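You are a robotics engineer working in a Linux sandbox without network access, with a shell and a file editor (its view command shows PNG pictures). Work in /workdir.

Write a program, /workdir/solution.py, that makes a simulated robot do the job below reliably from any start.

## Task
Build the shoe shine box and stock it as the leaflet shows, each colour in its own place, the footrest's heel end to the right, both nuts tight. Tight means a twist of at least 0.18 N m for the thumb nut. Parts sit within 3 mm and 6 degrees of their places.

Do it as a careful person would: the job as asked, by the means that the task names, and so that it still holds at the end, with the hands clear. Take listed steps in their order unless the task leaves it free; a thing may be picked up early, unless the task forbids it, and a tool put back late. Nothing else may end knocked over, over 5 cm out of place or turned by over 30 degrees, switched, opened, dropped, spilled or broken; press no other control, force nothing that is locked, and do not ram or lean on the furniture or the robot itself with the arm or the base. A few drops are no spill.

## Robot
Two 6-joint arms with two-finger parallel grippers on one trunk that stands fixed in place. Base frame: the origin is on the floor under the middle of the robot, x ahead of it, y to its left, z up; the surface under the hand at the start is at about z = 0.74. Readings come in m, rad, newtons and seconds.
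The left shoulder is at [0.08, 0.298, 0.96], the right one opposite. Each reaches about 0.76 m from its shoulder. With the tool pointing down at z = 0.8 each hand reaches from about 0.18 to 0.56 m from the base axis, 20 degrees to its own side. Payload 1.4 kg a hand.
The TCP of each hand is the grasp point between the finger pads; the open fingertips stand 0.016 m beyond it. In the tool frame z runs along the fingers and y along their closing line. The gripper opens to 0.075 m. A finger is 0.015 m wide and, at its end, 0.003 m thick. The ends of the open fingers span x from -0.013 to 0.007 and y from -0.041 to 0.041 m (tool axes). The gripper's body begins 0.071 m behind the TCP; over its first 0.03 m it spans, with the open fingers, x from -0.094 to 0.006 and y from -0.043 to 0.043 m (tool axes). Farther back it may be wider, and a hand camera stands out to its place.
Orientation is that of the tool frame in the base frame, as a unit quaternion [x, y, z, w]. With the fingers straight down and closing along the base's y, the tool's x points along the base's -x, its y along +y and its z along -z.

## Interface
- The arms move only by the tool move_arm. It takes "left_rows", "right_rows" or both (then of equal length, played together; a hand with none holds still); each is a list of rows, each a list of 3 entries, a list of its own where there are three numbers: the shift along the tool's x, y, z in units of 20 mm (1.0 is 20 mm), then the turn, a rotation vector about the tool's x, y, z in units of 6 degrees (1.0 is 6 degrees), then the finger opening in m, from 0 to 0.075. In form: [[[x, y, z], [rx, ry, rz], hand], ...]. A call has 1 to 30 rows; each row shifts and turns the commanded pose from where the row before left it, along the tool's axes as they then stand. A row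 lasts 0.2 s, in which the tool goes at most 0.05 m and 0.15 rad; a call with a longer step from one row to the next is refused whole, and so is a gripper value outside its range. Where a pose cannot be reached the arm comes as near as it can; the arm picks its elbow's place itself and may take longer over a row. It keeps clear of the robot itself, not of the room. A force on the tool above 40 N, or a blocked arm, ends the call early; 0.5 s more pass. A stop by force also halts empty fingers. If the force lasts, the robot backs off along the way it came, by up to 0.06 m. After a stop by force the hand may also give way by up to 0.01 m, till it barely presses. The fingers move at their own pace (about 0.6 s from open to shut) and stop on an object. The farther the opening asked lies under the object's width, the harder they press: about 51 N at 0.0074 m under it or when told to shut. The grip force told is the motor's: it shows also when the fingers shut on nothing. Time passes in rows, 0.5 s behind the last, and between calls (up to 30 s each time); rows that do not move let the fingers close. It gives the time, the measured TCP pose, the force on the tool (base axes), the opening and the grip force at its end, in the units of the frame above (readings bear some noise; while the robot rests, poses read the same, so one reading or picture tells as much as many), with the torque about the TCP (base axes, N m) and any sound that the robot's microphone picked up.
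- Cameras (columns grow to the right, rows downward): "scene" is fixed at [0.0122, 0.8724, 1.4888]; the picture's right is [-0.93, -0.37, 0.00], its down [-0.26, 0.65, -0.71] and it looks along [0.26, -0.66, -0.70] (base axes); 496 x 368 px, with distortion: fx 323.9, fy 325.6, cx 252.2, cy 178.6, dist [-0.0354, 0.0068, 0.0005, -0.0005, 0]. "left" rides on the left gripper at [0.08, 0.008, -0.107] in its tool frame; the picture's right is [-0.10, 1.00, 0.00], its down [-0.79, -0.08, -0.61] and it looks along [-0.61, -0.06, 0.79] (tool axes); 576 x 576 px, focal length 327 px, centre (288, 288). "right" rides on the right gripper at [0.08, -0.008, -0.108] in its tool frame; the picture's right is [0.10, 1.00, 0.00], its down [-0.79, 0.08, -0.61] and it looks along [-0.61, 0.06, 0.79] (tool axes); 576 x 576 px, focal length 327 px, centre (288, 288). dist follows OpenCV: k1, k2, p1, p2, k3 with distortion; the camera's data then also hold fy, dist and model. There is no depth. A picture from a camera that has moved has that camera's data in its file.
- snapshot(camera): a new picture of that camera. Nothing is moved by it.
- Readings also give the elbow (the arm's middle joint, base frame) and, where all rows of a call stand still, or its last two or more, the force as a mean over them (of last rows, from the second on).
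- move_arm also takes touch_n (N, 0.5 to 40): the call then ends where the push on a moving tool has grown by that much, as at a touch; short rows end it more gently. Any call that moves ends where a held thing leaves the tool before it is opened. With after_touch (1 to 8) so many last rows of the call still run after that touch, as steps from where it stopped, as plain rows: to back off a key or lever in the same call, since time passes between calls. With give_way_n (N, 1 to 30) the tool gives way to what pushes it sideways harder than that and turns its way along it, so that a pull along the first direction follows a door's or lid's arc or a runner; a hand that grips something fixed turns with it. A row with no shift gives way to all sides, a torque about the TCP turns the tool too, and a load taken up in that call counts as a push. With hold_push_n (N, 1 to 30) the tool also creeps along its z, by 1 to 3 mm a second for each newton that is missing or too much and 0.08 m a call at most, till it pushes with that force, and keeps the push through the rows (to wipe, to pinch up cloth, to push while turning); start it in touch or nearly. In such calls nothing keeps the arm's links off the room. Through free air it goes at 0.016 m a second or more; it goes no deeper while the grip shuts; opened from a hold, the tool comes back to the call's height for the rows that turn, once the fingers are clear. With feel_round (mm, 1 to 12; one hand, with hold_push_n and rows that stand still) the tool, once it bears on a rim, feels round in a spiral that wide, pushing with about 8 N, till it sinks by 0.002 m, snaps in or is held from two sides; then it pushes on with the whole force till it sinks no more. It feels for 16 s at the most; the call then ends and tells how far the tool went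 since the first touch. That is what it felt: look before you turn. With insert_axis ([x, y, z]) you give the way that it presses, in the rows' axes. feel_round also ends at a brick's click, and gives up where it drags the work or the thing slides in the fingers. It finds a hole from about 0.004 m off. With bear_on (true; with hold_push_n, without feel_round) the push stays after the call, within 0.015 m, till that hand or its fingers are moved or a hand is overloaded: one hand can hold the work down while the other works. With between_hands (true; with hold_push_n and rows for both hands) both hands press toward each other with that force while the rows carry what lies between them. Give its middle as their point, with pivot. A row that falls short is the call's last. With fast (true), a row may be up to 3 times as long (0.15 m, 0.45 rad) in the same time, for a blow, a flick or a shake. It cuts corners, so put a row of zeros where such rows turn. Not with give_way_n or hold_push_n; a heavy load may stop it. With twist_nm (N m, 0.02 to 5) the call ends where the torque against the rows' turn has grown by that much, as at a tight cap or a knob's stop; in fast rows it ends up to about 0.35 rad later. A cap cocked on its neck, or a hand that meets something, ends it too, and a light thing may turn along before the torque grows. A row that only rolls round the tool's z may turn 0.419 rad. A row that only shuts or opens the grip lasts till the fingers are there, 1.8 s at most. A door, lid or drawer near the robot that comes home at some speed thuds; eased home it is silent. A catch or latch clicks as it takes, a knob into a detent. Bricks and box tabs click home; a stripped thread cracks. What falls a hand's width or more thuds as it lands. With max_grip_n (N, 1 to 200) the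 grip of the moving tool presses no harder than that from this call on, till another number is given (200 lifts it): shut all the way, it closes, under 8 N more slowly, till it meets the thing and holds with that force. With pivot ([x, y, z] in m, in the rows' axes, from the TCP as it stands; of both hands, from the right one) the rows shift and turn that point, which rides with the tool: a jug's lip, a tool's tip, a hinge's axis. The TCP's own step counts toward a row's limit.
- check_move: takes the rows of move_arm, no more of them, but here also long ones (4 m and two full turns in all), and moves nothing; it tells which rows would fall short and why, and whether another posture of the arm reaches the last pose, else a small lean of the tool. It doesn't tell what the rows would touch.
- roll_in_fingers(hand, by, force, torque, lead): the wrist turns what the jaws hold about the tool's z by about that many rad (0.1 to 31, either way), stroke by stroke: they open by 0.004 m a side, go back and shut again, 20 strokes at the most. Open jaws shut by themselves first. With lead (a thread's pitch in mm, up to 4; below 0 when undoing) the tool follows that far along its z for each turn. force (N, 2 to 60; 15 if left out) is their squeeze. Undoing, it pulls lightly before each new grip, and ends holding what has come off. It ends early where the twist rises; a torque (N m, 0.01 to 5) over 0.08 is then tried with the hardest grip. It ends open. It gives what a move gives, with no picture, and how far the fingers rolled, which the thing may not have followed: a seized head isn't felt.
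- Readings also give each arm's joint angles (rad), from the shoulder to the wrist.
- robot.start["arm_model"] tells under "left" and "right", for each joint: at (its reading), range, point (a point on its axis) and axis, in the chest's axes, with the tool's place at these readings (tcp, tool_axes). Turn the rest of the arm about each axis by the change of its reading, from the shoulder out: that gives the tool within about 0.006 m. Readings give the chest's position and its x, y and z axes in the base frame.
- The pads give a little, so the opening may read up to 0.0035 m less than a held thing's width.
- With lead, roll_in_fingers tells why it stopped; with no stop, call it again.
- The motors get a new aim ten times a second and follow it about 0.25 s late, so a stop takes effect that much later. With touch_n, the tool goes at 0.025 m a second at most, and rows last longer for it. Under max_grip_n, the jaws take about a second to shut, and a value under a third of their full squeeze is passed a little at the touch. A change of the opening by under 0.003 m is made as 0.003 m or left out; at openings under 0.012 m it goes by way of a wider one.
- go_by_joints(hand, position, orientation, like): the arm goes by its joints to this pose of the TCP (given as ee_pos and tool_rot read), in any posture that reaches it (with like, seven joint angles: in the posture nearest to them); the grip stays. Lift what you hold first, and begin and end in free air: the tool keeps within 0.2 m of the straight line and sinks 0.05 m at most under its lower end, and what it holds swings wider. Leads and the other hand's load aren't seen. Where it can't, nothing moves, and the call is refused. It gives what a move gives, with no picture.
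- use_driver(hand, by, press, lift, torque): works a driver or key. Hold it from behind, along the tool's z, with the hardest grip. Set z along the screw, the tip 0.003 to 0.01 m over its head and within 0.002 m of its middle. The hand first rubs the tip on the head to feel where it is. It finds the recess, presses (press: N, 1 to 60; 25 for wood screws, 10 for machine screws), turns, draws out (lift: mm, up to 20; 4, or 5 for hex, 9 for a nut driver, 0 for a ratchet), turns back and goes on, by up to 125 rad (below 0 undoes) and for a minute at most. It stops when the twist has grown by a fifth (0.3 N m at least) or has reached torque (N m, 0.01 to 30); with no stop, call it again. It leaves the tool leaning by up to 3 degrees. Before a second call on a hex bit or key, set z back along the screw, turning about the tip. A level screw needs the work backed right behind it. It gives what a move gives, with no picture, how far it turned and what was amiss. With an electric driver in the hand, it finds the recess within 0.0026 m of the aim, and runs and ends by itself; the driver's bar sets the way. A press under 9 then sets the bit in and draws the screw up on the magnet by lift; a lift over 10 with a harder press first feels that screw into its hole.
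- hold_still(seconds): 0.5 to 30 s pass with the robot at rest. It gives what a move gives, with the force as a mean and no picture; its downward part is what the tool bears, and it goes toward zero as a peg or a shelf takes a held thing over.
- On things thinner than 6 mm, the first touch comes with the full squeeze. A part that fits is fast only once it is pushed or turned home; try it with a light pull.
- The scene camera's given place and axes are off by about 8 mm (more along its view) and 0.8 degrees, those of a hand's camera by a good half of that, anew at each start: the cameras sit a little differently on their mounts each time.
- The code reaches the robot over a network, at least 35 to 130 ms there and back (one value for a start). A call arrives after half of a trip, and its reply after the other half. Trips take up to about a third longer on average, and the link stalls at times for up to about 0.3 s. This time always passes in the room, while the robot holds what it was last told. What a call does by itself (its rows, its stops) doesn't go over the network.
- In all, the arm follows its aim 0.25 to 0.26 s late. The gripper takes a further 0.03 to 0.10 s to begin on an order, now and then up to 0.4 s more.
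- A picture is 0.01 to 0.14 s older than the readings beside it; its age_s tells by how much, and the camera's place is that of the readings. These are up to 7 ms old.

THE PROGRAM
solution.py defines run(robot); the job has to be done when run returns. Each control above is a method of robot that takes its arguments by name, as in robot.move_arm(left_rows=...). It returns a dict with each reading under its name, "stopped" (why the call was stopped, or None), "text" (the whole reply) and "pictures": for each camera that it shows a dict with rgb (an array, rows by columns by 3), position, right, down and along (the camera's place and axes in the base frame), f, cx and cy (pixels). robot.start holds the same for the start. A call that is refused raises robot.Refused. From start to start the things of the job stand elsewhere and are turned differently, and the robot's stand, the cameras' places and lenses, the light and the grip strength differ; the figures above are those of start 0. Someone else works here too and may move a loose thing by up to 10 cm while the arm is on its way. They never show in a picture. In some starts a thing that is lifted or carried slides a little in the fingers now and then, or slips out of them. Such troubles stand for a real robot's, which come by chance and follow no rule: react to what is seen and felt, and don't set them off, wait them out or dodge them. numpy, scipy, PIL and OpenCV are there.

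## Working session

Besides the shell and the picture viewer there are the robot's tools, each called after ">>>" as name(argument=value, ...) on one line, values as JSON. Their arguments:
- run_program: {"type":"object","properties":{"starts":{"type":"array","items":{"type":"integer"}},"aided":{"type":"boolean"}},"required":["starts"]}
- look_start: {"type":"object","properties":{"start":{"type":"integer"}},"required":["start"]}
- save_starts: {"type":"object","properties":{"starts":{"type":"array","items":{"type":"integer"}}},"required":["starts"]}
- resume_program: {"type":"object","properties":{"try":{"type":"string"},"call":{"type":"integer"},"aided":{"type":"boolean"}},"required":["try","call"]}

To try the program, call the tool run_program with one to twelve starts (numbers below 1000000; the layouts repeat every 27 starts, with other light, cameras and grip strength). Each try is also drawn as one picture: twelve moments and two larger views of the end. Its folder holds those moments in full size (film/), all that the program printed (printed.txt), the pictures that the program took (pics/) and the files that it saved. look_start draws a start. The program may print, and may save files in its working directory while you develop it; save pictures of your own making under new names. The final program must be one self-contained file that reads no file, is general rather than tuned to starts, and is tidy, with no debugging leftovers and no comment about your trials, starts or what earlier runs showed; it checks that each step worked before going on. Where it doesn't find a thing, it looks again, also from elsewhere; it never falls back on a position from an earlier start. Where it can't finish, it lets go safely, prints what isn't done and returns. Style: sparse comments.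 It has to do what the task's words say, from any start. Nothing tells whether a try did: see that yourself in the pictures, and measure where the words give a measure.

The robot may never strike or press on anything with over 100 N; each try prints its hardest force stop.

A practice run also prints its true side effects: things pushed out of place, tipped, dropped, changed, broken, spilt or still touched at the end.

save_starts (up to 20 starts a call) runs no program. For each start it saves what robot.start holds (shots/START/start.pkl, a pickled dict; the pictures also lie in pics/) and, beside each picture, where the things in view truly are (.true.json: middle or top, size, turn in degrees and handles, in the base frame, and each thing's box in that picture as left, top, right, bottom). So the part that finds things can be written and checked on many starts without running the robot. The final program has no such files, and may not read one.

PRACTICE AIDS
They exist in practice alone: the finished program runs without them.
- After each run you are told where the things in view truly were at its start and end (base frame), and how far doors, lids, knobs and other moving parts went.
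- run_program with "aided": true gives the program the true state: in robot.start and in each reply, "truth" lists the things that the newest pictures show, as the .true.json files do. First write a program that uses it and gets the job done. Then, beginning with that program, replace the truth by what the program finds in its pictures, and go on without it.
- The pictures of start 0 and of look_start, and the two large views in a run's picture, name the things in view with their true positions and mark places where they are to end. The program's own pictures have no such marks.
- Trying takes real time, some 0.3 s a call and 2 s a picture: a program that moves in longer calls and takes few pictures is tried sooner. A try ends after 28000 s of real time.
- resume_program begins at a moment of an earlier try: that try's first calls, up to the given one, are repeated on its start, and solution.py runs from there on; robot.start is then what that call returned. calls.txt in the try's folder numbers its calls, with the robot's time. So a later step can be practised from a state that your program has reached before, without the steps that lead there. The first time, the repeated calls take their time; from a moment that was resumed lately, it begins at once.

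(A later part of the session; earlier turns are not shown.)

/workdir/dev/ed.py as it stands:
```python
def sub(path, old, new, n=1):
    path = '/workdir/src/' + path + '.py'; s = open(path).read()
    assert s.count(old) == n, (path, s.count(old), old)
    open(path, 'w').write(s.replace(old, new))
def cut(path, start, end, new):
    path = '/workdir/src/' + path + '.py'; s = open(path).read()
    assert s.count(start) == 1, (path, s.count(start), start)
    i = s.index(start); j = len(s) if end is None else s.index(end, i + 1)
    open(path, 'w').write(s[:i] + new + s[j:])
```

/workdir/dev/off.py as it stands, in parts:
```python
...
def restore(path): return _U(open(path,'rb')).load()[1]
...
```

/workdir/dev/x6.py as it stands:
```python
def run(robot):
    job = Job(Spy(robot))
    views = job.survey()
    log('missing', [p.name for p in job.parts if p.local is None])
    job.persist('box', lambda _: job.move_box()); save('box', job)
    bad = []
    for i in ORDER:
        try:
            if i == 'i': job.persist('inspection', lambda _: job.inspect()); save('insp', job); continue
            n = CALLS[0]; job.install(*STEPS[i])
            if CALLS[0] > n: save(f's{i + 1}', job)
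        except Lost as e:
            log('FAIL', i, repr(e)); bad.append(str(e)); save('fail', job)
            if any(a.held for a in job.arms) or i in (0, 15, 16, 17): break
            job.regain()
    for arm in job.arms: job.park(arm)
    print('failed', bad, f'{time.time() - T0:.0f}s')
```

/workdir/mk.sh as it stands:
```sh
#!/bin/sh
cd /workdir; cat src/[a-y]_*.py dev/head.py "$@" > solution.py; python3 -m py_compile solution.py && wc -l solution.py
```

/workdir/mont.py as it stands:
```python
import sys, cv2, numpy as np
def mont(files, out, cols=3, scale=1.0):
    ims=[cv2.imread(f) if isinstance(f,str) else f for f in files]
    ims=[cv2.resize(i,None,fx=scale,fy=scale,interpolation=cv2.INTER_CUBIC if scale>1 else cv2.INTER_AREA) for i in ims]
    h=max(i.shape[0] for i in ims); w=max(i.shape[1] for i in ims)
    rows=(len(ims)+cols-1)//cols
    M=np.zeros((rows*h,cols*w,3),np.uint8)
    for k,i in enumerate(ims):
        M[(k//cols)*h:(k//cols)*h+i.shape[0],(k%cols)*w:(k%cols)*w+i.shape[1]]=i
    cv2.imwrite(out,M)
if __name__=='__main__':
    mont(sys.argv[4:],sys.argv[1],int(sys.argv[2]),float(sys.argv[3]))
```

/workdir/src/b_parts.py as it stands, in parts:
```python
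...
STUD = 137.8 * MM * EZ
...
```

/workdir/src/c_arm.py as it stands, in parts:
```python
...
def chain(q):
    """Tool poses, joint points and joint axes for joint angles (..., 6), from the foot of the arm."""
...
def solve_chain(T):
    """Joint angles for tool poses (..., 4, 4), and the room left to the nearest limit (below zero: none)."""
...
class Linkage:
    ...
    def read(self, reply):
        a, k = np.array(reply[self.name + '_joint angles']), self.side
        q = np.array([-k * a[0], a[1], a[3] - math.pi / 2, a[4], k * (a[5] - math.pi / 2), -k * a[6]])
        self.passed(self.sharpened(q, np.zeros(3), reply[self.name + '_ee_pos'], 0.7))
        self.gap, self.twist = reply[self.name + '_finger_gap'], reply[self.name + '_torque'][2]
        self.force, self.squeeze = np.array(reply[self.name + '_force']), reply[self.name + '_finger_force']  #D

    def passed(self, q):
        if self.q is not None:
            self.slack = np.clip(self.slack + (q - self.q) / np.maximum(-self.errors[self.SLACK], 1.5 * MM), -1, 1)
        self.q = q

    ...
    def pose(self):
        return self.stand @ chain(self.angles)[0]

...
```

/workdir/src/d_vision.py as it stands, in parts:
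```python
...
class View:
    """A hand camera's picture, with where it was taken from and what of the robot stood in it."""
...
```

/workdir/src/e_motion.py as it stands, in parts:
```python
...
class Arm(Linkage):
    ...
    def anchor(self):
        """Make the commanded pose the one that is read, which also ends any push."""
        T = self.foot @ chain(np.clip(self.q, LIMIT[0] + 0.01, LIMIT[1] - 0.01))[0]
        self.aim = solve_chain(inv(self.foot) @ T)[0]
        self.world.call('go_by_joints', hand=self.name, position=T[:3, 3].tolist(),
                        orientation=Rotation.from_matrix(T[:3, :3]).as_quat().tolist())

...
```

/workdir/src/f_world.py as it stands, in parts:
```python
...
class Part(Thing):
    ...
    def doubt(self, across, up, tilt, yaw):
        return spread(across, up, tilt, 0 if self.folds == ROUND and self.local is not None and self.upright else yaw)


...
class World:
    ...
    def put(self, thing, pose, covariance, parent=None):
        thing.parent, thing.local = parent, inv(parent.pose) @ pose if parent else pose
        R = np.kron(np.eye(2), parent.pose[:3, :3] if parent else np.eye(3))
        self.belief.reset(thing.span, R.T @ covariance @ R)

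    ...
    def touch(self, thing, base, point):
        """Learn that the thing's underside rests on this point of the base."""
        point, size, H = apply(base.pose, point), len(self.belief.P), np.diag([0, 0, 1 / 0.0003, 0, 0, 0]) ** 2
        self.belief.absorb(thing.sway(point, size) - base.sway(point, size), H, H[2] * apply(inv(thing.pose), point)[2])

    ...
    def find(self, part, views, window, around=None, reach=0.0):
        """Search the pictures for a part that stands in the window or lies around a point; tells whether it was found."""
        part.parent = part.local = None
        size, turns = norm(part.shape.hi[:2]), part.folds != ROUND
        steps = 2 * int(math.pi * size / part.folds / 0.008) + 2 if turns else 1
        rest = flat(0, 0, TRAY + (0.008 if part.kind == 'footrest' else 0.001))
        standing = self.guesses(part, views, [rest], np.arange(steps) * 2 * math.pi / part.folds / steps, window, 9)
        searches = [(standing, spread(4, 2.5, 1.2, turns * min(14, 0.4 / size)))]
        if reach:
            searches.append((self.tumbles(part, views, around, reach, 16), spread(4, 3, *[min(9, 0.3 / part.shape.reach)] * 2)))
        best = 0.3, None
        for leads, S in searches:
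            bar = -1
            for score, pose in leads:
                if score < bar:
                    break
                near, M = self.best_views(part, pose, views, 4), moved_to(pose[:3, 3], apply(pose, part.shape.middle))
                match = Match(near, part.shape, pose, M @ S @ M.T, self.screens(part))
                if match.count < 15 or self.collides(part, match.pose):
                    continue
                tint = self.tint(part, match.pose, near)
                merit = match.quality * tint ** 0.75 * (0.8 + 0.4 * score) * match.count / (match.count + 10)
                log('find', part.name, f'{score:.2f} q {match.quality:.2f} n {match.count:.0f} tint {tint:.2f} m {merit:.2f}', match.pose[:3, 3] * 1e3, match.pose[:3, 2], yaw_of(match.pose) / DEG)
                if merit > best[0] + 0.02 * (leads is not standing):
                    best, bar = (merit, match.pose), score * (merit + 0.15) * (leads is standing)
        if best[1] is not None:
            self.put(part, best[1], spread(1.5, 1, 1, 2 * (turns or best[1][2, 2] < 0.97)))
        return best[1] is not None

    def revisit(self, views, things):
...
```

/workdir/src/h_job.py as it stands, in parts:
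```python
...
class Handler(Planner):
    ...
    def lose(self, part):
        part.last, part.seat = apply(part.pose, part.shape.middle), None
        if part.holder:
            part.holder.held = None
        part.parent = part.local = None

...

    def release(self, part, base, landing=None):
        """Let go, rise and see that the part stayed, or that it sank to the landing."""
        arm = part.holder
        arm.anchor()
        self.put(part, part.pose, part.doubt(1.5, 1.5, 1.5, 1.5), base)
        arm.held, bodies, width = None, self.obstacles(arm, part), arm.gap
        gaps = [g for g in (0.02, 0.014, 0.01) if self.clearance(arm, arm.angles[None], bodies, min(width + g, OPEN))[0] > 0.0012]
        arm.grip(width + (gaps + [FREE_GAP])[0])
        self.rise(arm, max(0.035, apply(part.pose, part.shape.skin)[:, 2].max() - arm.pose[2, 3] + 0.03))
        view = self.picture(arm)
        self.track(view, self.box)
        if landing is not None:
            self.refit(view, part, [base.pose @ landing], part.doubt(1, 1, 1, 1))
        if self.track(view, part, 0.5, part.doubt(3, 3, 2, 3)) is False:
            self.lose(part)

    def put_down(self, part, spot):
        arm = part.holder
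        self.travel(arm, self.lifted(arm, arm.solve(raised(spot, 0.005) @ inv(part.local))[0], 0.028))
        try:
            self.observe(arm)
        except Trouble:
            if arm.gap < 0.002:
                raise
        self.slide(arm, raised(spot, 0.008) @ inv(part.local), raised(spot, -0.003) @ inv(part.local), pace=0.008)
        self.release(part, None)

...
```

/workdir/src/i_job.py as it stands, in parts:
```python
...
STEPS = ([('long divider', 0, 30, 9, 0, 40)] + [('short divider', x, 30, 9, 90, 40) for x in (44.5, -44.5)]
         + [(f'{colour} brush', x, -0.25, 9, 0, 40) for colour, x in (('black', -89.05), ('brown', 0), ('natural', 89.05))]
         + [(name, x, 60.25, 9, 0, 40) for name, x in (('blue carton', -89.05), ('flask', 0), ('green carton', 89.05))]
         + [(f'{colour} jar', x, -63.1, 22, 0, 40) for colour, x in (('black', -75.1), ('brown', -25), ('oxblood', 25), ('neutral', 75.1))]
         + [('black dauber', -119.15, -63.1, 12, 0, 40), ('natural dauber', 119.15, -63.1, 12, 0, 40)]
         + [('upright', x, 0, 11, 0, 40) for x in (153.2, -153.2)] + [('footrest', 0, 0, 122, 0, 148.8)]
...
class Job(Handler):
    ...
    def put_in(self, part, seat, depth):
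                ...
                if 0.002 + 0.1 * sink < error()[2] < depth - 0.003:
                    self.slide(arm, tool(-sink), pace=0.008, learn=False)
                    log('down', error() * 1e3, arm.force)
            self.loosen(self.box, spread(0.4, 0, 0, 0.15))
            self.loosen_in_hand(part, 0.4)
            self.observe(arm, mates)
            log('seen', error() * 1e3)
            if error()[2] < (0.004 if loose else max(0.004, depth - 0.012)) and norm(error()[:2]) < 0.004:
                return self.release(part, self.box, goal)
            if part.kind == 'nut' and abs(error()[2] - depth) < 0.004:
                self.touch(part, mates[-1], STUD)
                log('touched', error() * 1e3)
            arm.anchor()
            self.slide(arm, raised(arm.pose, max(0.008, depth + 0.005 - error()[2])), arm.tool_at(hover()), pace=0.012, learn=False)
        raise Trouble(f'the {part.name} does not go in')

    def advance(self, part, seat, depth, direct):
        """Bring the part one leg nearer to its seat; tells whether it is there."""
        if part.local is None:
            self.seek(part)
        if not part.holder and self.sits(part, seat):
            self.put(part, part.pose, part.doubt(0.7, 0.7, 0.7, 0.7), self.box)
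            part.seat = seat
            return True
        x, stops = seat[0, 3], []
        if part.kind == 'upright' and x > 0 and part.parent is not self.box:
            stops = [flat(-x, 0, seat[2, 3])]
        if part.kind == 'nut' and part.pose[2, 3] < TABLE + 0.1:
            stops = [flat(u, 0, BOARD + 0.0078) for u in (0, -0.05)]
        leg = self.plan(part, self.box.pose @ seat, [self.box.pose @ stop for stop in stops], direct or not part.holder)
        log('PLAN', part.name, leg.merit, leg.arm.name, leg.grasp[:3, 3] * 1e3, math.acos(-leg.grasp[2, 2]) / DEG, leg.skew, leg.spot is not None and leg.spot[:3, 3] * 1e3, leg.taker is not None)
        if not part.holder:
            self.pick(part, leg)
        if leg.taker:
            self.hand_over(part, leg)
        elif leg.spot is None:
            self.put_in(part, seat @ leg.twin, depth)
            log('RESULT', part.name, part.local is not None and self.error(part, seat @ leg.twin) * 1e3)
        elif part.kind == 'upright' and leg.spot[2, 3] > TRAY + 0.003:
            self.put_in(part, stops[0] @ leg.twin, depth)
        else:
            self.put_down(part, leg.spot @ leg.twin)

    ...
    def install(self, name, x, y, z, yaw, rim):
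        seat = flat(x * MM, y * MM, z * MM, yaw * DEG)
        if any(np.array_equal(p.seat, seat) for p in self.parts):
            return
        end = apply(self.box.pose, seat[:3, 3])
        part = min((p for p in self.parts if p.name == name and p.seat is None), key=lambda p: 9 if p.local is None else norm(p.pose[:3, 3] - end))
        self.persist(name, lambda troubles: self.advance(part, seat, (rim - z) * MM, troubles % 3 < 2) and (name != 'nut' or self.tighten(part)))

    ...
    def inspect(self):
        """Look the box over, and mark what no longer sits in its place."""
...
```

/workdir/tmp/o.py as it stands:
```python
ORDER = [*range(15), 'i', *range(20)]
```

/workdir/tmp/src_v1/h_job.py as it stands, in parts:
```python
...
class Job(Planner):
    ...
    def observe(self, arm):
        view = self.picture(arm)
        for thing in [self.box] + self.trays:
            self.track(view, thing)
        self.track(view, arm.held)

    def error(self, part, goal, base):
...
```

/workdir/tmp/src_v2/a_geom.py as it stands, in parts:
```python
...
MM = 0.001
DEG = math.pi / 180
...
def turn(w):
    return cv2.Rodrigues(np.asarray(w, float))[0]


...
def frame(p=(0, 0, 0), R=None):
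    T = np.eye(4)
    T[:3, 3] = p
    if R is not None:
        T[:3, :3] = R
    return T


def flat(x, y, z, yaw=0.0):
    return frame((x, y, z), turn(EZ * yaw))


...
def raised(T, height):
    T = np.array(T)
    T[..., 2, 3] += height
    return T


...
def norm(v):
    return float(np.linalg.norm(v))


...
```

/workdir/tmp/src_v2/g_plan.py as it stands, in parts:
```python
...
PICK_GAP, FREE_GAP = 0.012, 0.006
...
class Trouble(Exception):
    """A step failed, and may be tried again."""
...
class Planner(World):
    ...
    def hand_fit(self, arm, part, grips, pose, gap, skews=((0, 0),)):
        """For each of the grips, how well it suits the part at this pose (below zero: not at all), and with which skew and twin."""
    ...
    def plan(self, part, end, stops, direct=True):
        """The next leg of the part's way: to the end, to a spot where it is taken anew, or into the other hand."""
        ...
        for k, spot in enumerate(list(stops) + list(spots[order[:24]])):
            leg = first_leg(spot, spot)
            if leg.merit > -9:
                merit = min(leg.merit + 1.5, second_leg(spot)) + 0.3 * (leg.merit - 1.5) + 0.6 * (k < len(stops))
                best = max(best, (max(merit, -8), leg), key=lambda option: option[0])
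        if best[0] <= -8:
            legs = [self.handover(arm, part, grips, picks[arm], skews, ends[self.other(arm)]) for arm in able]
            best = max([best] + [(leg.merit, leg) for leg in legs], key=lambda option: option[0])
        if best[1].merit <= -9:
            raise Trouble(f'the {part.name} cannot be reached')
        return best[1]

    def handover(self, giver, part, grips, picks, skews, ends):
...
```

```bash
cd /workdir && export OMP_NUM_THREADS=1 OPENBLAS_NUM_THREADS=1 && cat > dev/mock.py <<'E'
exec(open('/workdir/dev/off.py').read())
def save(*a): pass
class Bot:
    class Refused(Exception): pass
class Mock(Job):
    """Kinematics only: no contacts, and every fit succeeds."""
    n=0; clock=0; want=0.026; turns=0
    def call(s,control,**k):
        s.n+=1; s.clock+=.7
        for a in s.arms:
            rows=k.get(a.name+'_rows')
            if rows:
                assert len(rows)<=30; s.clock+=.2*len(rows)
                T=chain(a.aim)[0]
                for sh,w,g in rows:
                    assert norm(sh)<=2.5 and norm(w)*6*DEG<=.15
                    T=T@frame(np.array(sh)*.02,turn(np.array(w)*6*DEG)); aim=solve_chain(T)[0]
                    a.passed(np.clip(a.q,aim-a.drag*.9,aim+a.drag*.9))
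                a.gap=g or s.want; a.twist=.4
        stop=None
        if 'twist_nm' in k:
            s.turns+=1; stop='torque' if s.turns%3==0 else None
        return {'stopped':stop}
    def grasp(s,arm,part,grasp,width,skew=(0,0)): s.want=width; Job.grasp(s,arm,part,grasp,width,skew)
    def hand_over(s,part,leg): s.want=leg.taker.width; Job.hand_over(s,part,leg)
    def picture(s,arm): s.n+=1; return View(arm,dict(rgb=np.zeros((576,576,3),np.uint8),f=327,cx=288,cy=288),[])
    def track(s,*a,**k): return True
    def refit(s,*a): return False
    def nut_height(s,arm,nut): Job.nut_height(s,arm,nut); return .001
def fresh(job,cls=Mock):
    for p in job.parts+[job.box]:
        f=Part(p.kind); p.usual,p.spare,p.squeeze,p.shape=f.usual,f.spare,f.squeeze,f.shape; p.last=getattr(p,'last',None)
    for a in job.arms: a.drag,a.bias=MM*np.array([5.3,13.5,8,6,6.7,6.6]),np.zeros(6)
    job.__class__=cls; job.robot=Bot
    return job
def only(*keys):
    global log
    def log(*a):
        if a[0] in keys: print(*[(f'{x:.1f}' if isinstance(x,float) else (np.round(x,1) if isinstance(x,np.ndarray) else x)) for x in a])
if __name__=='__main__' and sys.argv[0].endswith('mock.py'):
    only('TROUBLE','stroke',*os.environ.get('K','').split())
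    for run in sys.argv[1:]:
        job=fresh(restore(glob.glob(f'/workdir/runs/{run}*/box.pk')[0])); print(run); t=time.time()
        for step in STEPS: job.install(*step)
        print(job.n,'calls',round(job.clock),'s',round(time.time()-t),'cpu')
        job.touch(job.parts[0],job.parts[1],STUD); job.inspect()
E
python3 dev/mock.py 018_start25 016_start14
```

```text
018_start25
stroke left 19 4.0
TROUBLE nut the nut cannot be reached
TROUBLE nut the nut cannot be reached
TROUBLE nut the nut cannot be reached
TROUBLE nut the nut cannot be reached
TROUBLE nut the nut cannot be reached
TROUBLE nut the nut cannot be reached
TROUBLE nut the nut cannot be reached
TROUBLE nut the nut cannot be reached
TROUBLE nut the nut cannot be reached
TROUBLE nut the nut cannot be reached
TROUBLE nut the nut cannot be reachedTraceback (most recent call last):
  File "/workdir/dev/mock.py", line 44, in <module>
    for step in STEPS: job.install(*step)
                       ~~~~~~~~~~~^^^^^^^
  File "/workdir/src/i_job.py", line 166, in install
    self.persist(name, lambda troubles: self.advance(part, seat, (rim - z) * MM, troubles % 3 < 2) and (name != 'nut' or self.tighten(part)))
    ~~~~~~~~~~~~^^^^^^^^^^^^^^^^^^^^^^^^^^^^^^^^^^^^^^^^^^^^^^^^^^^^^^^^^^^^^^^^^^^^^^^^^^^^^^^^^^^^^^^^^^^^^^^^^^^^^^^^^^^^^^^^^^^^^^^^^^^^^
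  File "/workdir/src/i_job.py", line 158, in persist
    raise Lost(f'the {what} could not be done')
Lost: the nut could not be done
```

```bash
cd /workdir && export OMP_NUM_THREADS=1 OPENBLAS_NUM_THREADS=1 && K="PLAN RESULT" python3 dev/mock.py 018_start25 2>&1 | grep -v "^ " | cut -c1-130 | head -52 | tail -50
```

```text
RESULT long divider [-0.3 -0.3 -4.6 -1.3 -0.1 -0.7]
PLAN short divider 1.3 left [ 9.6  0.  28.9] 42.0 (0, 0) False False
RESULT short divider [-0.7  0.1 -4.7 -0.3  1.3  1.1]
PLAN short divider 1.4 left [-36.9   0.   30.5] 21.0 (5, 0) False False
RESULT short divider [-0.8  0.  -4.6 -0.5  1.4  1.2]
PLAN black brush 2.1 right [ 0.   0.  50.5] 0.0 (0, 0) False False
RESULT black brush [ 1.2 -0.9 -3.2 -6.7 -6.7  0.8]
PLAN brown brush 2.1 right [ 0.   0.  50.5] 0.0 (0, 0) False False
RESULT brown brush [ 1.1 -1.3 -3.2 -9.1 -6.9  1.1]
PLAN natural brush 2.1 right [ 0.   0.  50.5] 0.0 (0, 0) False False
RESULT natural brush [  0.8  -1.7  -3.1 -11.1  -5.6   1.5]
PLAN blue carton 2.0 right [-1.9  0.  49.8] 14.0 (0, 0) False False
RESULT blue carton [ 0.8 -1.3 -3.4 -8.1 -5.7  1.3]
PLAN flask 1.9 right [-1.9  0.  49.8] 14.0 (0, 0) False False
RESULT flask [ 0.5 -1.5 -3.2 -9.3 -4.6  1.6]
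PLAN green carton 1.0 right [-31.6   0.   48.6] 35.0 (12, -18) [ 480. -440.  744.] False
PLAN green carton 2.1 right [ 0.  0. 50.] 0.0 (0, 0) False False
RESULT green carton [  0.6  -1.5  -3.1 -10.1  -4.9   1.6]
PLAN black jar 2.2 right [ 0.  0. 40.] 0.0 (0, 0) False False
RESULT black jar [ 0.1  0.  -4.2 -0.3  0.1  0. ]
PLAN brown jar 2.2 right [ 0.  0. 40.] 0.0 (0, 0) False False
RESULT brown jar [ 0.1  0.1 -4.1 -0.2  0.3  0. ]
PLAN oxblood jar 2.2 right [ 0.  0. 40.] 0.0 (0, 0) False False
RESULT oxblood jar [ 0.1  0.1 -4.1 -0.1  0.2  0. ]
PLAN neutral jar 2.2 right [ 0.  0. 40.] 0.0 (0, 0) False False
RESULT neutral jar [-0.  -0.1 -4.  -0.2  0.6  0. ]
PLAN black dauber 2.2 right [ 0.  0. 70.] 0.0 (0, 0) False False
RESULT black dauber [ 0.3  0.3 -4.  -0.2  0.1  0. ]
PLAN natural dauber 2.2 right [ 0.  0. 70.] 0.0 (0, 0) False False
RESULT natural dauber [-0.1 -0.2 -4.2 -0.5 -0.5  0. ]
PLAN upright 1.9 left [ 0.   2.9 87.5] 21.0 (0, 0) [448.3  34.2 751. ] False
PLAN upright 2.0 right [ 0.   1.9 87.8] 14.0 (0, 0) False False
RESULT upright [ 0.2 -0.2 -4.2 -0.6  0.3  0.1]
PLAN upright 1.5 left [ 0.   5.4 85.9] 42.0 (0, 0) False False
RESULT upright [-0.9 -0.2 -4.9 -1.4  1.6  1. ]
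PLAN footrest 1.5 left [-33.8   0.   14.1] 28.0 (0, 0) False False
RESULT footrest [-0.1  0.1 -3.2  1.3 -1.  -0.5]
PLAN nut 1.6 left [-1.9  0.5 18.8] 14.0 (0, 0) False False
RESULT nut [ -0.8  -1.2   0.6 -22.   12.    0. ]
stroke left 19 4.0
PLAN nut 1.4 left [-3.6 -1.  18.1] 28.0 (0, 0) [ 427.7 -117.6  881.8] False
TROUBLE nut the nut cannot be reached
TROUBLE nut the nut cannot be reached
TROUBLE nut the nut cannot be reached
TROUBLE nut the nut cannot be reached
TROUBLE nut the nut cannot be reached
TROUBLE nut the nut cannot be reached
TROUBLE nut the nut cannot be reached
TROUBLE nut the nut cannot be reached
TROUBLE nut the nut cannot be reached
```

```bash
cd /workdir && export OMP_NUM_THREADS=1 OPENBLAS_NUM_THREADS=1 && cat > tmp/e.py <<'E'
exec(open('/workdir/dev/ed.py').read())
sub('h_job', '''    def release(self, part, base, landing=None):
        """Let go, rise and see that the part stayed, or that it sank to the landing."""
        arm = part.holder
        arm.anchor()
        self.put(part, part.pose, part.doubt(1.5, 1.5, 1.5, 1.5), base)
''', '''    def release(self, part, base, landing):
        """Let go, rise and see that the part stayed, or that it sank to the landing."""
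        arm, drop = part.holder, landing[2, 3] - part.pose[2, 3]
        arm.anchor()
        down = abs(drop) < 0.0045
        self.put(part, raised(part.pose, drop * down), part.doubt(1.5, 0.6 if down else 1.5, 1.5, 1.5), base)
''')
sub('h_job', '''        self.track(view, self.box)
        if landing is not None:
            self.refit(view, part, [base.pose @ landing], part.doubt(1, 1, 1, 1))
''', '''        for thing in [self.box] + self.trays:
            self.track(view, thing)
        self.refit(view, part, [landing], part.doubt(1, 1, 1, 1))
''')
sub('h_job', 'self.release(part, None)', 'self.release(part, None, spot)')
sub('i_job', 'self.release(part, self.box, goal)', 'self.release(part, self.box, self.box.pose @ goal)')
sub('i_job', '''        leg = self.plan(part, self.box.pose @ seat, [self.box.pose @ stop for stop in stops], direct or not part.holder)
''', '''        leg = self.plan(part, self.box.pose @ seat, [self.box.pose @ stop for stop in stops], direct or not part.holder)
        if leg.arm is None:
            if not part.holder:
                self.lose(part)
            raise Trouble(f'the {part.name} cannot be reached')
''')
sub('g_plan', '''        if best[1].merit <= -9:
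            raise Trouble(f'the {part.name} cannot be reached')
        return best[1]
''', '''        return best[1]
''')
E
python3 tmp/e.py; python3 dev/mock.py 018_start25 016_start14 017_start0 2>&1 | tail -20; ./mk.sh dev/x6.py tmp/o.py
```

```text
Traceback (most recent call last):
  File "/workdir/dev/mock.py", line 44, in <module>
    for step in STEPS: job.install(*step)
                       ~~~~~~~~~~~^^^^^^^
  File "/workdir/src/i_job.py", line 170, in install
    self.persist(name, lambda troubles: self.advance(part, seat, (rim - z) * MM, troubles % 3 < 2) and (name != 'nut' or self.tighten(part)))
    ~~~~~~~~~~~~^^^^^^^^^^^^^^^^^^^^^^^^^^^^^^^^^^^^^^^^^^^^^^^^^^^^^^^^^^^^^^^^^^^^^^^^^^^^^^^^^^^^^^^^^^^^^^^^^^^^^^^^^^^^^^^^^^^^^^^^^^^^^
  File "/workdir/src/i_job.py", line 156, in persist
    if action(troubles):
       ~~~~~~^^^^^^^^^^
  File "/workdir/src/i_job.py", line 170, in <lambda>
    self.persist(name, lambda troubles: self.advance(part, seat, (rim - z) * MM, troubles % 3 < 2) and (name != 'nut' or self.tighten(part)))
                                        ~~~~~~~~~~~~^^^^^^^^^^^^^^^^^^^^^^^^^^^^^^^^^^^^^^^^^^^^^^
  File "/workdir/src/i_job.py", line 123, in advance
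    self.seek(part)
    ~~~~~~~~~^^^^^^
  File "/workdir/src/h_job.py", line 84, in seek
    save(f'seek{CALLS[0]}', (self, views, part))
                ^^^^^
NameError: name 'CALLS' is not defined
2418 solution.py
```

```bash
cd /workdir && export OMP_NUM_THREADS=1 OPENBLAS_NUM_THREADS=1 && cat > tmp/q.py <<'E'
exec(open('/workdir/dev/mock.py').read())
only('PLAN','TROUBLE')
job=fresh(restore('runs/018_start25/s18.pk'))
nut=[p for p in job.parts if p.kind=='nut'][0]
for z in (.1418,.143):
  for u in (0,-.05):
    spot=job.box.pose@flat(u,0,z)
    for arm in job.arms: print(z,u,arm.name,job.hand_fit(arm,nut,nut.usual,spot,PICK_GAP)[0].round(1).reshape(2,-1))
for arm in job.arms: print(job.hand_fit(arm,nut,nut.usual,job.box.pose@flat(.1533,0,.141),FREE_GAP)[0].round(1).reshape(2,-1))
for step in STEPS[18:]: job.install(*step)
E
python3 tmp/q.py 2>&1 | cut -c1-150 | grep -v "^  "
```

```text
0.1418 0 left [[-1.  -1.  -1.  -1.  -1.  -1.  -1.   0.9  0.9  0.9  0.9  0.9  1.   1. ]
 [ 0.7 -1.  -1.  -1.  -1.  -1.  -1.   1.   1.   1.   1.   1.   1.1  1.1]]
0.1418 0 right [[-1.   0.9  1.   1.   1.   0.9  0.9  0.9  0.9  0.9  0.9  0.9  1.   1. ]
 [ 1.   1.   1.1  1.1  1.1  1.   1.   1.   1.   1.   1.   1.   1.1  1.1]]
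0.1418 -0.05 left [[ 0.9 -1.  -1.  -1.  -1.  -1.   0.9  0.9  0.9  0.9  0.9  1.   1.   1. ]
 [ 1.  -1.  -1.  -1.  -1.  -1.   1.   1.   1.   1.   1.   1.1  1.1  1.1]]
0.1418 -0.05 right [[0.9 0.9 0.9 0.9 0.9 1.  0.9 0.9 0.9 0.9 0.9 1.  1.  1. ]
 [1.  1.  1.  1.  1.  1.1 1.  1.  1.  1.  1.  1.1 1.1 1.1]]
0.143 0 left [[ 0.7 -1.  -1.  -1.  -1.  -1.  -1.   1.   1.   1.   1.   1.   1.   1.1]
 [ 0.8 -1.  -1.  -1.  -1.  -1.  -1.   1.1  1.1  1.1  1.1  1.1  1.1  1.2]]
0.143 0 right [[1.  1.  1.  1.1 1.  1.  1.  1.  1.  1.  1.  1.  1.  1.1]
 [1.1 1.1 1.2 1.2 1.2 1.1 1.1 1.1 1.1 1.1 1.1 1.1 1.1 1.2]]
0.143 -0.05 left [[ 0.9 -1.  -1.  -1.  -1.  -1.   1.   1.   1.   1.   1.   1.   1.1  1.1]
 [ 1.  -1.  -1.  -1.  -1.  -1.   1.1  1.1  1.1  1.1  1.1  1.1  1.2  1.2]]
0.143 -0.05 right [[1.  1.  1.  1.  1.  1.  1.  1.  1.  1.  1.  1.  1.1 1.1]
 [1.1 1.1 1.1 1.1 1.1 1.1 1.1 1.1 1.1 1.1 1.1 1.1 1.2 1.2]]
[[-1. -1. -1. -1. -1. -1. -1. -1. -1. -1. -1.  1.  1.  1.]
 [-1. -1. -1. -1. -1. -1. -1. -1. -1. -1. -1.  1.  1.  1.]]
[[1. 1. 1. 1. 1. 1. 1. 1. 1. 1. 1. 1. 1. 1.]
 [1. 1. 1. 1. 1. 1. 1. 1. 1. 1. 1. 1. 1. 1.]]
PLAN nut 1.6 left [-1.9  0.5 18.8] 14.0 (0, 0) False False
PLAN nut 1.4 left [-3.6 -1.  18.1] 28.0 (0, 0) [ 425.9 -118.3  881.8] False
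PLAN nut 1.9 right [ 0.  0. 19.] 0.0 (0, 0) False False
```

```bash
cd /workdir && export OMP_NUM_THREADS=1 OPENBLAS_NUM_THREADS=1 && python3 - <<'E'
s=open('/workdir/dev/mock.py').read()
s=s.replace("    def refit(s,*a): return False\n","    def refit(s,v,part,starts,S):\n        if len(starts)==1: s.put(part,starts[0],S,part.parent)\n").replace("def save(*a): pass","CALLS=[0]\ndef save(*a): pass")
open('/workdir/dev/mock.py','w').write(s)
E
python3 dev/mock.py 018_start25 017_start0 2>&1 | tail -20 | cut -c1-150; ./mk.sh dev/x6.py tmp/o.py
```

```text
TROUBLE blue carton the blue carton cannot be reached
Traceback (most recent call last):
  File "/workdir/dev/mock.py", line 46, in <module>
    for step in STEPS: job.install(*step)
                       ~~~~~~~~~~~^^^^^^^
  File "/workdir/src/i_job.py", line 170, in install
    self.persist(name, lambda troubles: self.advance(part, seat, (rim - z) * MM, troubles % 3 < 2) and (name != 'nut' or self.tighten(part)))
    ~~~~~~~~~~~~^^^^^^^^^^^^^^^^^^^^^^^^^^^^^^^^^^^^^^^^^^^^^^^^^^^^^^^^^^^^^^^^^^^^^^^^^^^^^^^^^^^^^^^^^^^^^^^^^^^^^^^^^^^^^^^^^^^^^^^^^^^^^
  File "/workdir/src/i_job.py", line 156, in persist
    if action(troubles):
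       ~~~~~~^^^^^^^^^^
  File "/workdir/src/i_job.py", line 170, in <lambda>
    self.persist(name, lambda troubles: self.advance(part, seat, (rim - z) * MM, troubles % 3 < 2) and (name != 'nut' or self.tighten(part)))
                                        ~~~~~~~~~~~~^^^^^^^^^^^^^^^^^^^^^^^^^^^^^^^^^^^^^^^^^^^^^^
  File "/workdir/src/i_job.py", line 123, in advance
    self.seek(part)
    ~~~~~~~~~^^^^^^
  File "/workdir/src/h_job.py", line 87, in seek
    raise Lost(f'the {part.name} was not found')
Lost: the blue carton was not found
2418 solution.py
```

>>> run_program(starts=[3,14,18])

```text
start 3: the program ran to its end; ended at 2345 s after 1188 calls; force stops 0; side effects: none; picture: runs/020_start3/film.png
truly, at the start (base frame, m): shine box middle [0.508, -0.094, 0.76], turned -95.0 degrees; long divider middle [0.517, 0.359, 0.761], turned 178.0 degrees; short divider middle [0.44, 0.317, 0.761], turned -92.0 degrees; upright middle [0.555, 0.285, 0.812], turned 97.0 degrees; short divider middle [0.59, 0.311, 0.761], turned -92.0 degrees; upright middle [0.628, 0.259, 0.814], turned -92.0 degrees; footrest middle [0.51, 0.184, 0.767], turned -2.0 degrees; cream jar middle [0.337, -0.436, 0.767], turned -139.0 degrees; cream jar middle [0.358, -0.298, 0.767], turned -114.0 degrees; cream jar middle [0.326, -0.506, 0.767], turned -89.0 degrees; cream jar middle [0.267, -0.383, 0.767], turned 122.0 degrees; dauber middle [0.268, -0.441, 0.785], turned 81.0 degrees; dauber middle [0.275, -0.294, 0.783], turned -97.0 degrees; shine brush middle [0.43, -0.415, 0.768], turned -9.0 degrees; shine brush middle [0.417, -0.502, 0.768], turned -9.0 degrees; shine brush middle [0.443, -0.328, 0.768], turned -9.0 degrees
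truly, at the end (base frame, m): shine box middle [0.395, -0.048, 0.76], turned -95.0 degrees; upright middle [0.38, -0.201, 0.819], turned 84.0 degrees; short divider middle [0.59, 0.311, 0.761], turned -92.0 degrees; upright middle [0.409, 0.104, 0.819], turned -96.0 degrees; footrest middle [0.395, -0.048, 0.875], turned -95.0 degrees; cream jar middle [0.34, 0.031, 0.785], turned -20.0 degrees; cream jar middle [0.334, -0.018, 0.785], turned -173.0 degrees; cream jar middle [0.33, -0.068, 0.785], turned -149.0 degrees; cream jar middle [0.325, -0.117, 0.785], turned 2.0 degrees; dauber middle [0.344, 0.076, 0.791], turned 40.0 degrees; dauber middle [0.32, -0.161, 0.791], turned -126.0 degrees; shine brush middle [0.402, 0.04, 0.773], turned 84.0 degrees; shine brush middle [0.394, -0.048, 0.773], turned 84.0 degrees; shine brush middle [0.386, -0.136, 0.773], turned 84.0 degrees; lace box middle [0.462, 0.035, 0.781], turned -95.0 degrees; wipes box middle [0.446, -0.143, 0.781], turned 85.0 degrees
failed ['the short divider could not be done', 'the short divider could not be done'] 3813s

start 14: the program ran to its end; ended at 2548 s after 1272 calls; force stops 0; side effects: none; picture: runs/020_start14/film.png
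truly, at the start (base frame, m): shine box middle [0.595, -0.071, 0.76], turned -96.0 degrees; long divider middle [0.55, 0.397, 0.761], turned -176.0 degrees; short divider middle [0.478, 0.348, 0.761], turned -86.0 degrees; upright middle [0.586, 0.304, 0.814], turned -86.0 degrees; short divider middle [0.628, 0.357, 0.761], turned -86.0 degrees; upright middle [0.671, 0.31, 0.814], turned -86.0 degrees; footrest middle [0.547, 0.21, 0.767], turned 2.0 degrees; cream jar middle [0.444, -0.425, 0.767], turned -133.0 degrees; cream jar middle [0.452, -0.285, 0.767], turned -108.0 degrees; cream jar middle [0.44, -0.495, 0.767], turned -83.0 degrees; cream jar middle [0.448, -0.355, 0.767], turned -58.0 degrees; dauber middle [0.376, -0.436, 0.785], turned 87.0 degrees; dauber middle [0.382, -0.336, 0.785], turned 87.0 degrees; shine brush middle [0.535, -0.395, 0.768], turned -3.0 degrees; shine brush middle [0.53, -0.483, 0.768], turned -3.0 degrees; shine brush middle [0.54, -0.307, 0.768], turned -3.0 degrees
truly, at the end (base frame, m): shine box middle [0.458, -0.021, 0.76], turned -87.0 degrees; upright middle [0.465, -0.174, 0.819], turned 92.0 degrees; upright middle [0.451, 0.131, 0.819], turned -88.0 degrees; footrest middle [0.457, -0.022, 0.875], turned -87.0 degrees; cream jar middle [0.394, 0.001, 0.785], turned -166.0 degrees; cream jar middle [0.396, -0.049, 0.785], turned -141.0 degrees; cream jar middle [0.399, -0.099, 0.785], turned -116.0 degrees; dauber middle [0.401, -0.143, 0.791], turned -1.0 degrees; shine brush middle [0.461, -0.11, 0.773], turned 93.0 degrees; lace box middle [0.514, 0.069, 0.781], turned 92.0 degrees; wipes box middle [0.521, -0.108, 0.781], turned 93.0 degrees; thumb nut middle [0.465, -0.174, 0.88], turned 103.0 degrees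; shine kit tray middle [0.517, -0.394, 0.754], turned -93.0 degrees; woodwork tray middle [0.557, 0.297, 0.75], turned -86.0 degrees
failed [] 4822s

start 18: the program ran to its end; ended at 1859 s after 1058 calls; force stops 0; side effects: none; picture: runs/020_start18/film.png
truly, at the start (base frame, m): shine box middle [0.42, 0.033, 0.76], turned -175.0 degrees; long divider middle [0.437, 0.406, 0.761], turned 175.0 degrees; short divider middle [0.358, 0.368, 0.761], turned -95.0 degrees; upright middle [0.458, 0.309, 0.814], turned -95.0 degrees; short divider middle [0.508, 0.355, 0.761], turned -95.0 degrees; upright middle [0.593, 0.379, 0.812], turned 177.0 degrees; footrest middle [0.421, 0.232, 0.767], turned -5.0 degrees; cream jar middle [0.357, -0.419, 0.767], turned -130.0 degrees; cream jar middle [0.357, -0.279, 0.767], turned -105.0 degrees; cream jar middle [0.356, -0.489, 0.767], turned -80.0 degrees; cream jar middle [0.357, -0.349, 0.767], turned -55.0 degrees; dauber middle [0.29, -0.434, 0.785], turned 90.0 degrees; dauber middle [0.288, -0.283, 0.783], turned -24.0 degrees; shine brush middle [0.446, -0.385, 0.768], turned 0.0 degrees; shine brush middle [0.445, -0.473, 0.768], turned 0.0 degrees; shine brush middle [0.446, -0.297, 0.768], turned 0.0 degrees
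truly, at the end (base frame, m): shine box middle [0.344, -0.077, 0.76], turned -93.0 degrees; long divider middle [0.373, -0.08, 0.765], turned 87.0 degrees; short divider middle [0.376, -0.035, 0.765], turned -93.0 degrees; upright middle [0.465, 0.139, 0.781], turned -44.0 degrees; short divider middle [0.372, -0.124, 0.781], turned 87.0 degrees; upright middle [0.552, 0.239, 0.764], turned 72.0 degrees; footrest middle [0.414, 0.129, 0.767], turned -26.0 degrees; cream jar middle [0.285, 0.001, 0.785], turned 169.0 degrees; cream jar middle [0.282, -0.049, 0.785], turned -75.0 degrees; cream jar middle [0.279, -0.099, 0.785], turned 9.0 degrees; cream jar middle [0.277, -0.148, 0.785], turned 4.0 degrees; dauber middle [0.288, 0.044, 0.791], turned -151.0 degrees; dauber middle [0.274, -0.192, 0.791], turned -115.0 degrees; shine brush middle [0.348, 0.012, 0.773], turned 87.0 degrees; shine brush middle [0.343, -0.079, 0.773], turned 87.0 degrees; shine brush middle [0.338, -0.166, 0.773], turned 86.0 degrees
failed ['the upright could not be done'] 2897s
```

```bash
cd /workdir; ls; ls runs | tail -8; wc -l src/*.py; cat lg.sh; cat mk.sh; cat dev/x6.py
```

```text
__pycache__
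crop.py
dev
lg.sh
mk.sh
mont.py
pics
plot.py
runs
shots
solution.py
src
start0
tmp
vp.py
vw.py
017_start7
018_start25
018_start7
019_start25
019_start7
020_start14
020_start18
020_start3
   261 src/a_geom.py
   233 src/b_parts.py
   151 src/c_arm.py
   363 src/d_vision.py
   112 src/e_motion.py
   402 src/f_world.py
   314 src/g_plan.py
   258 src/h_job.py
   267 src/i_job.py
  2361 total
#!/bin/sh
d=$(ls -d /workdir/runs/$1* | tail -1); tail -${4:-6} $d/printed.txt; grep -E "$2" $d/log.txt | sed 's/  */ /g; s/\[ /[/g; s/the commanded pose is now the measured one//' | cut -c1-${3:-150}
#!/bin/sh
cd /workdir; cat src/[a-y]_*.py dev/head.py "$@" > solution.py; python3 -m py_compile solution.py && wc -l solution.py
def run(robot):
    job = Job(Spy(robot))
    views = job.survey()
    log('missing', [p.name for p in job.parts if p.local is None])
    job.persist('box', lambda _: job.move_box()); save('box', job)
    bad = []
    for i in ORDER:
        try:
            if i == 'i': job.persist('inspection', lambda _: job.inspect()); save('insp', job); continue
            n = CALLS[0]; job.install(*STEPS[i])
            if CALLS[0] > n: save(f's{i + 1}', job)
        except Lost as e:
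            log('FAIL', i, repr(e)); bad.append(str(e)); save('fail', job)
            if any(a.held for a in job.arms) or i in (0, 15, 16, 17): break
            job.regain()
    for arm in job.arms: job.park(arm)
    print('failed', bad, f'{time.time() - T0:.0f}s')
```

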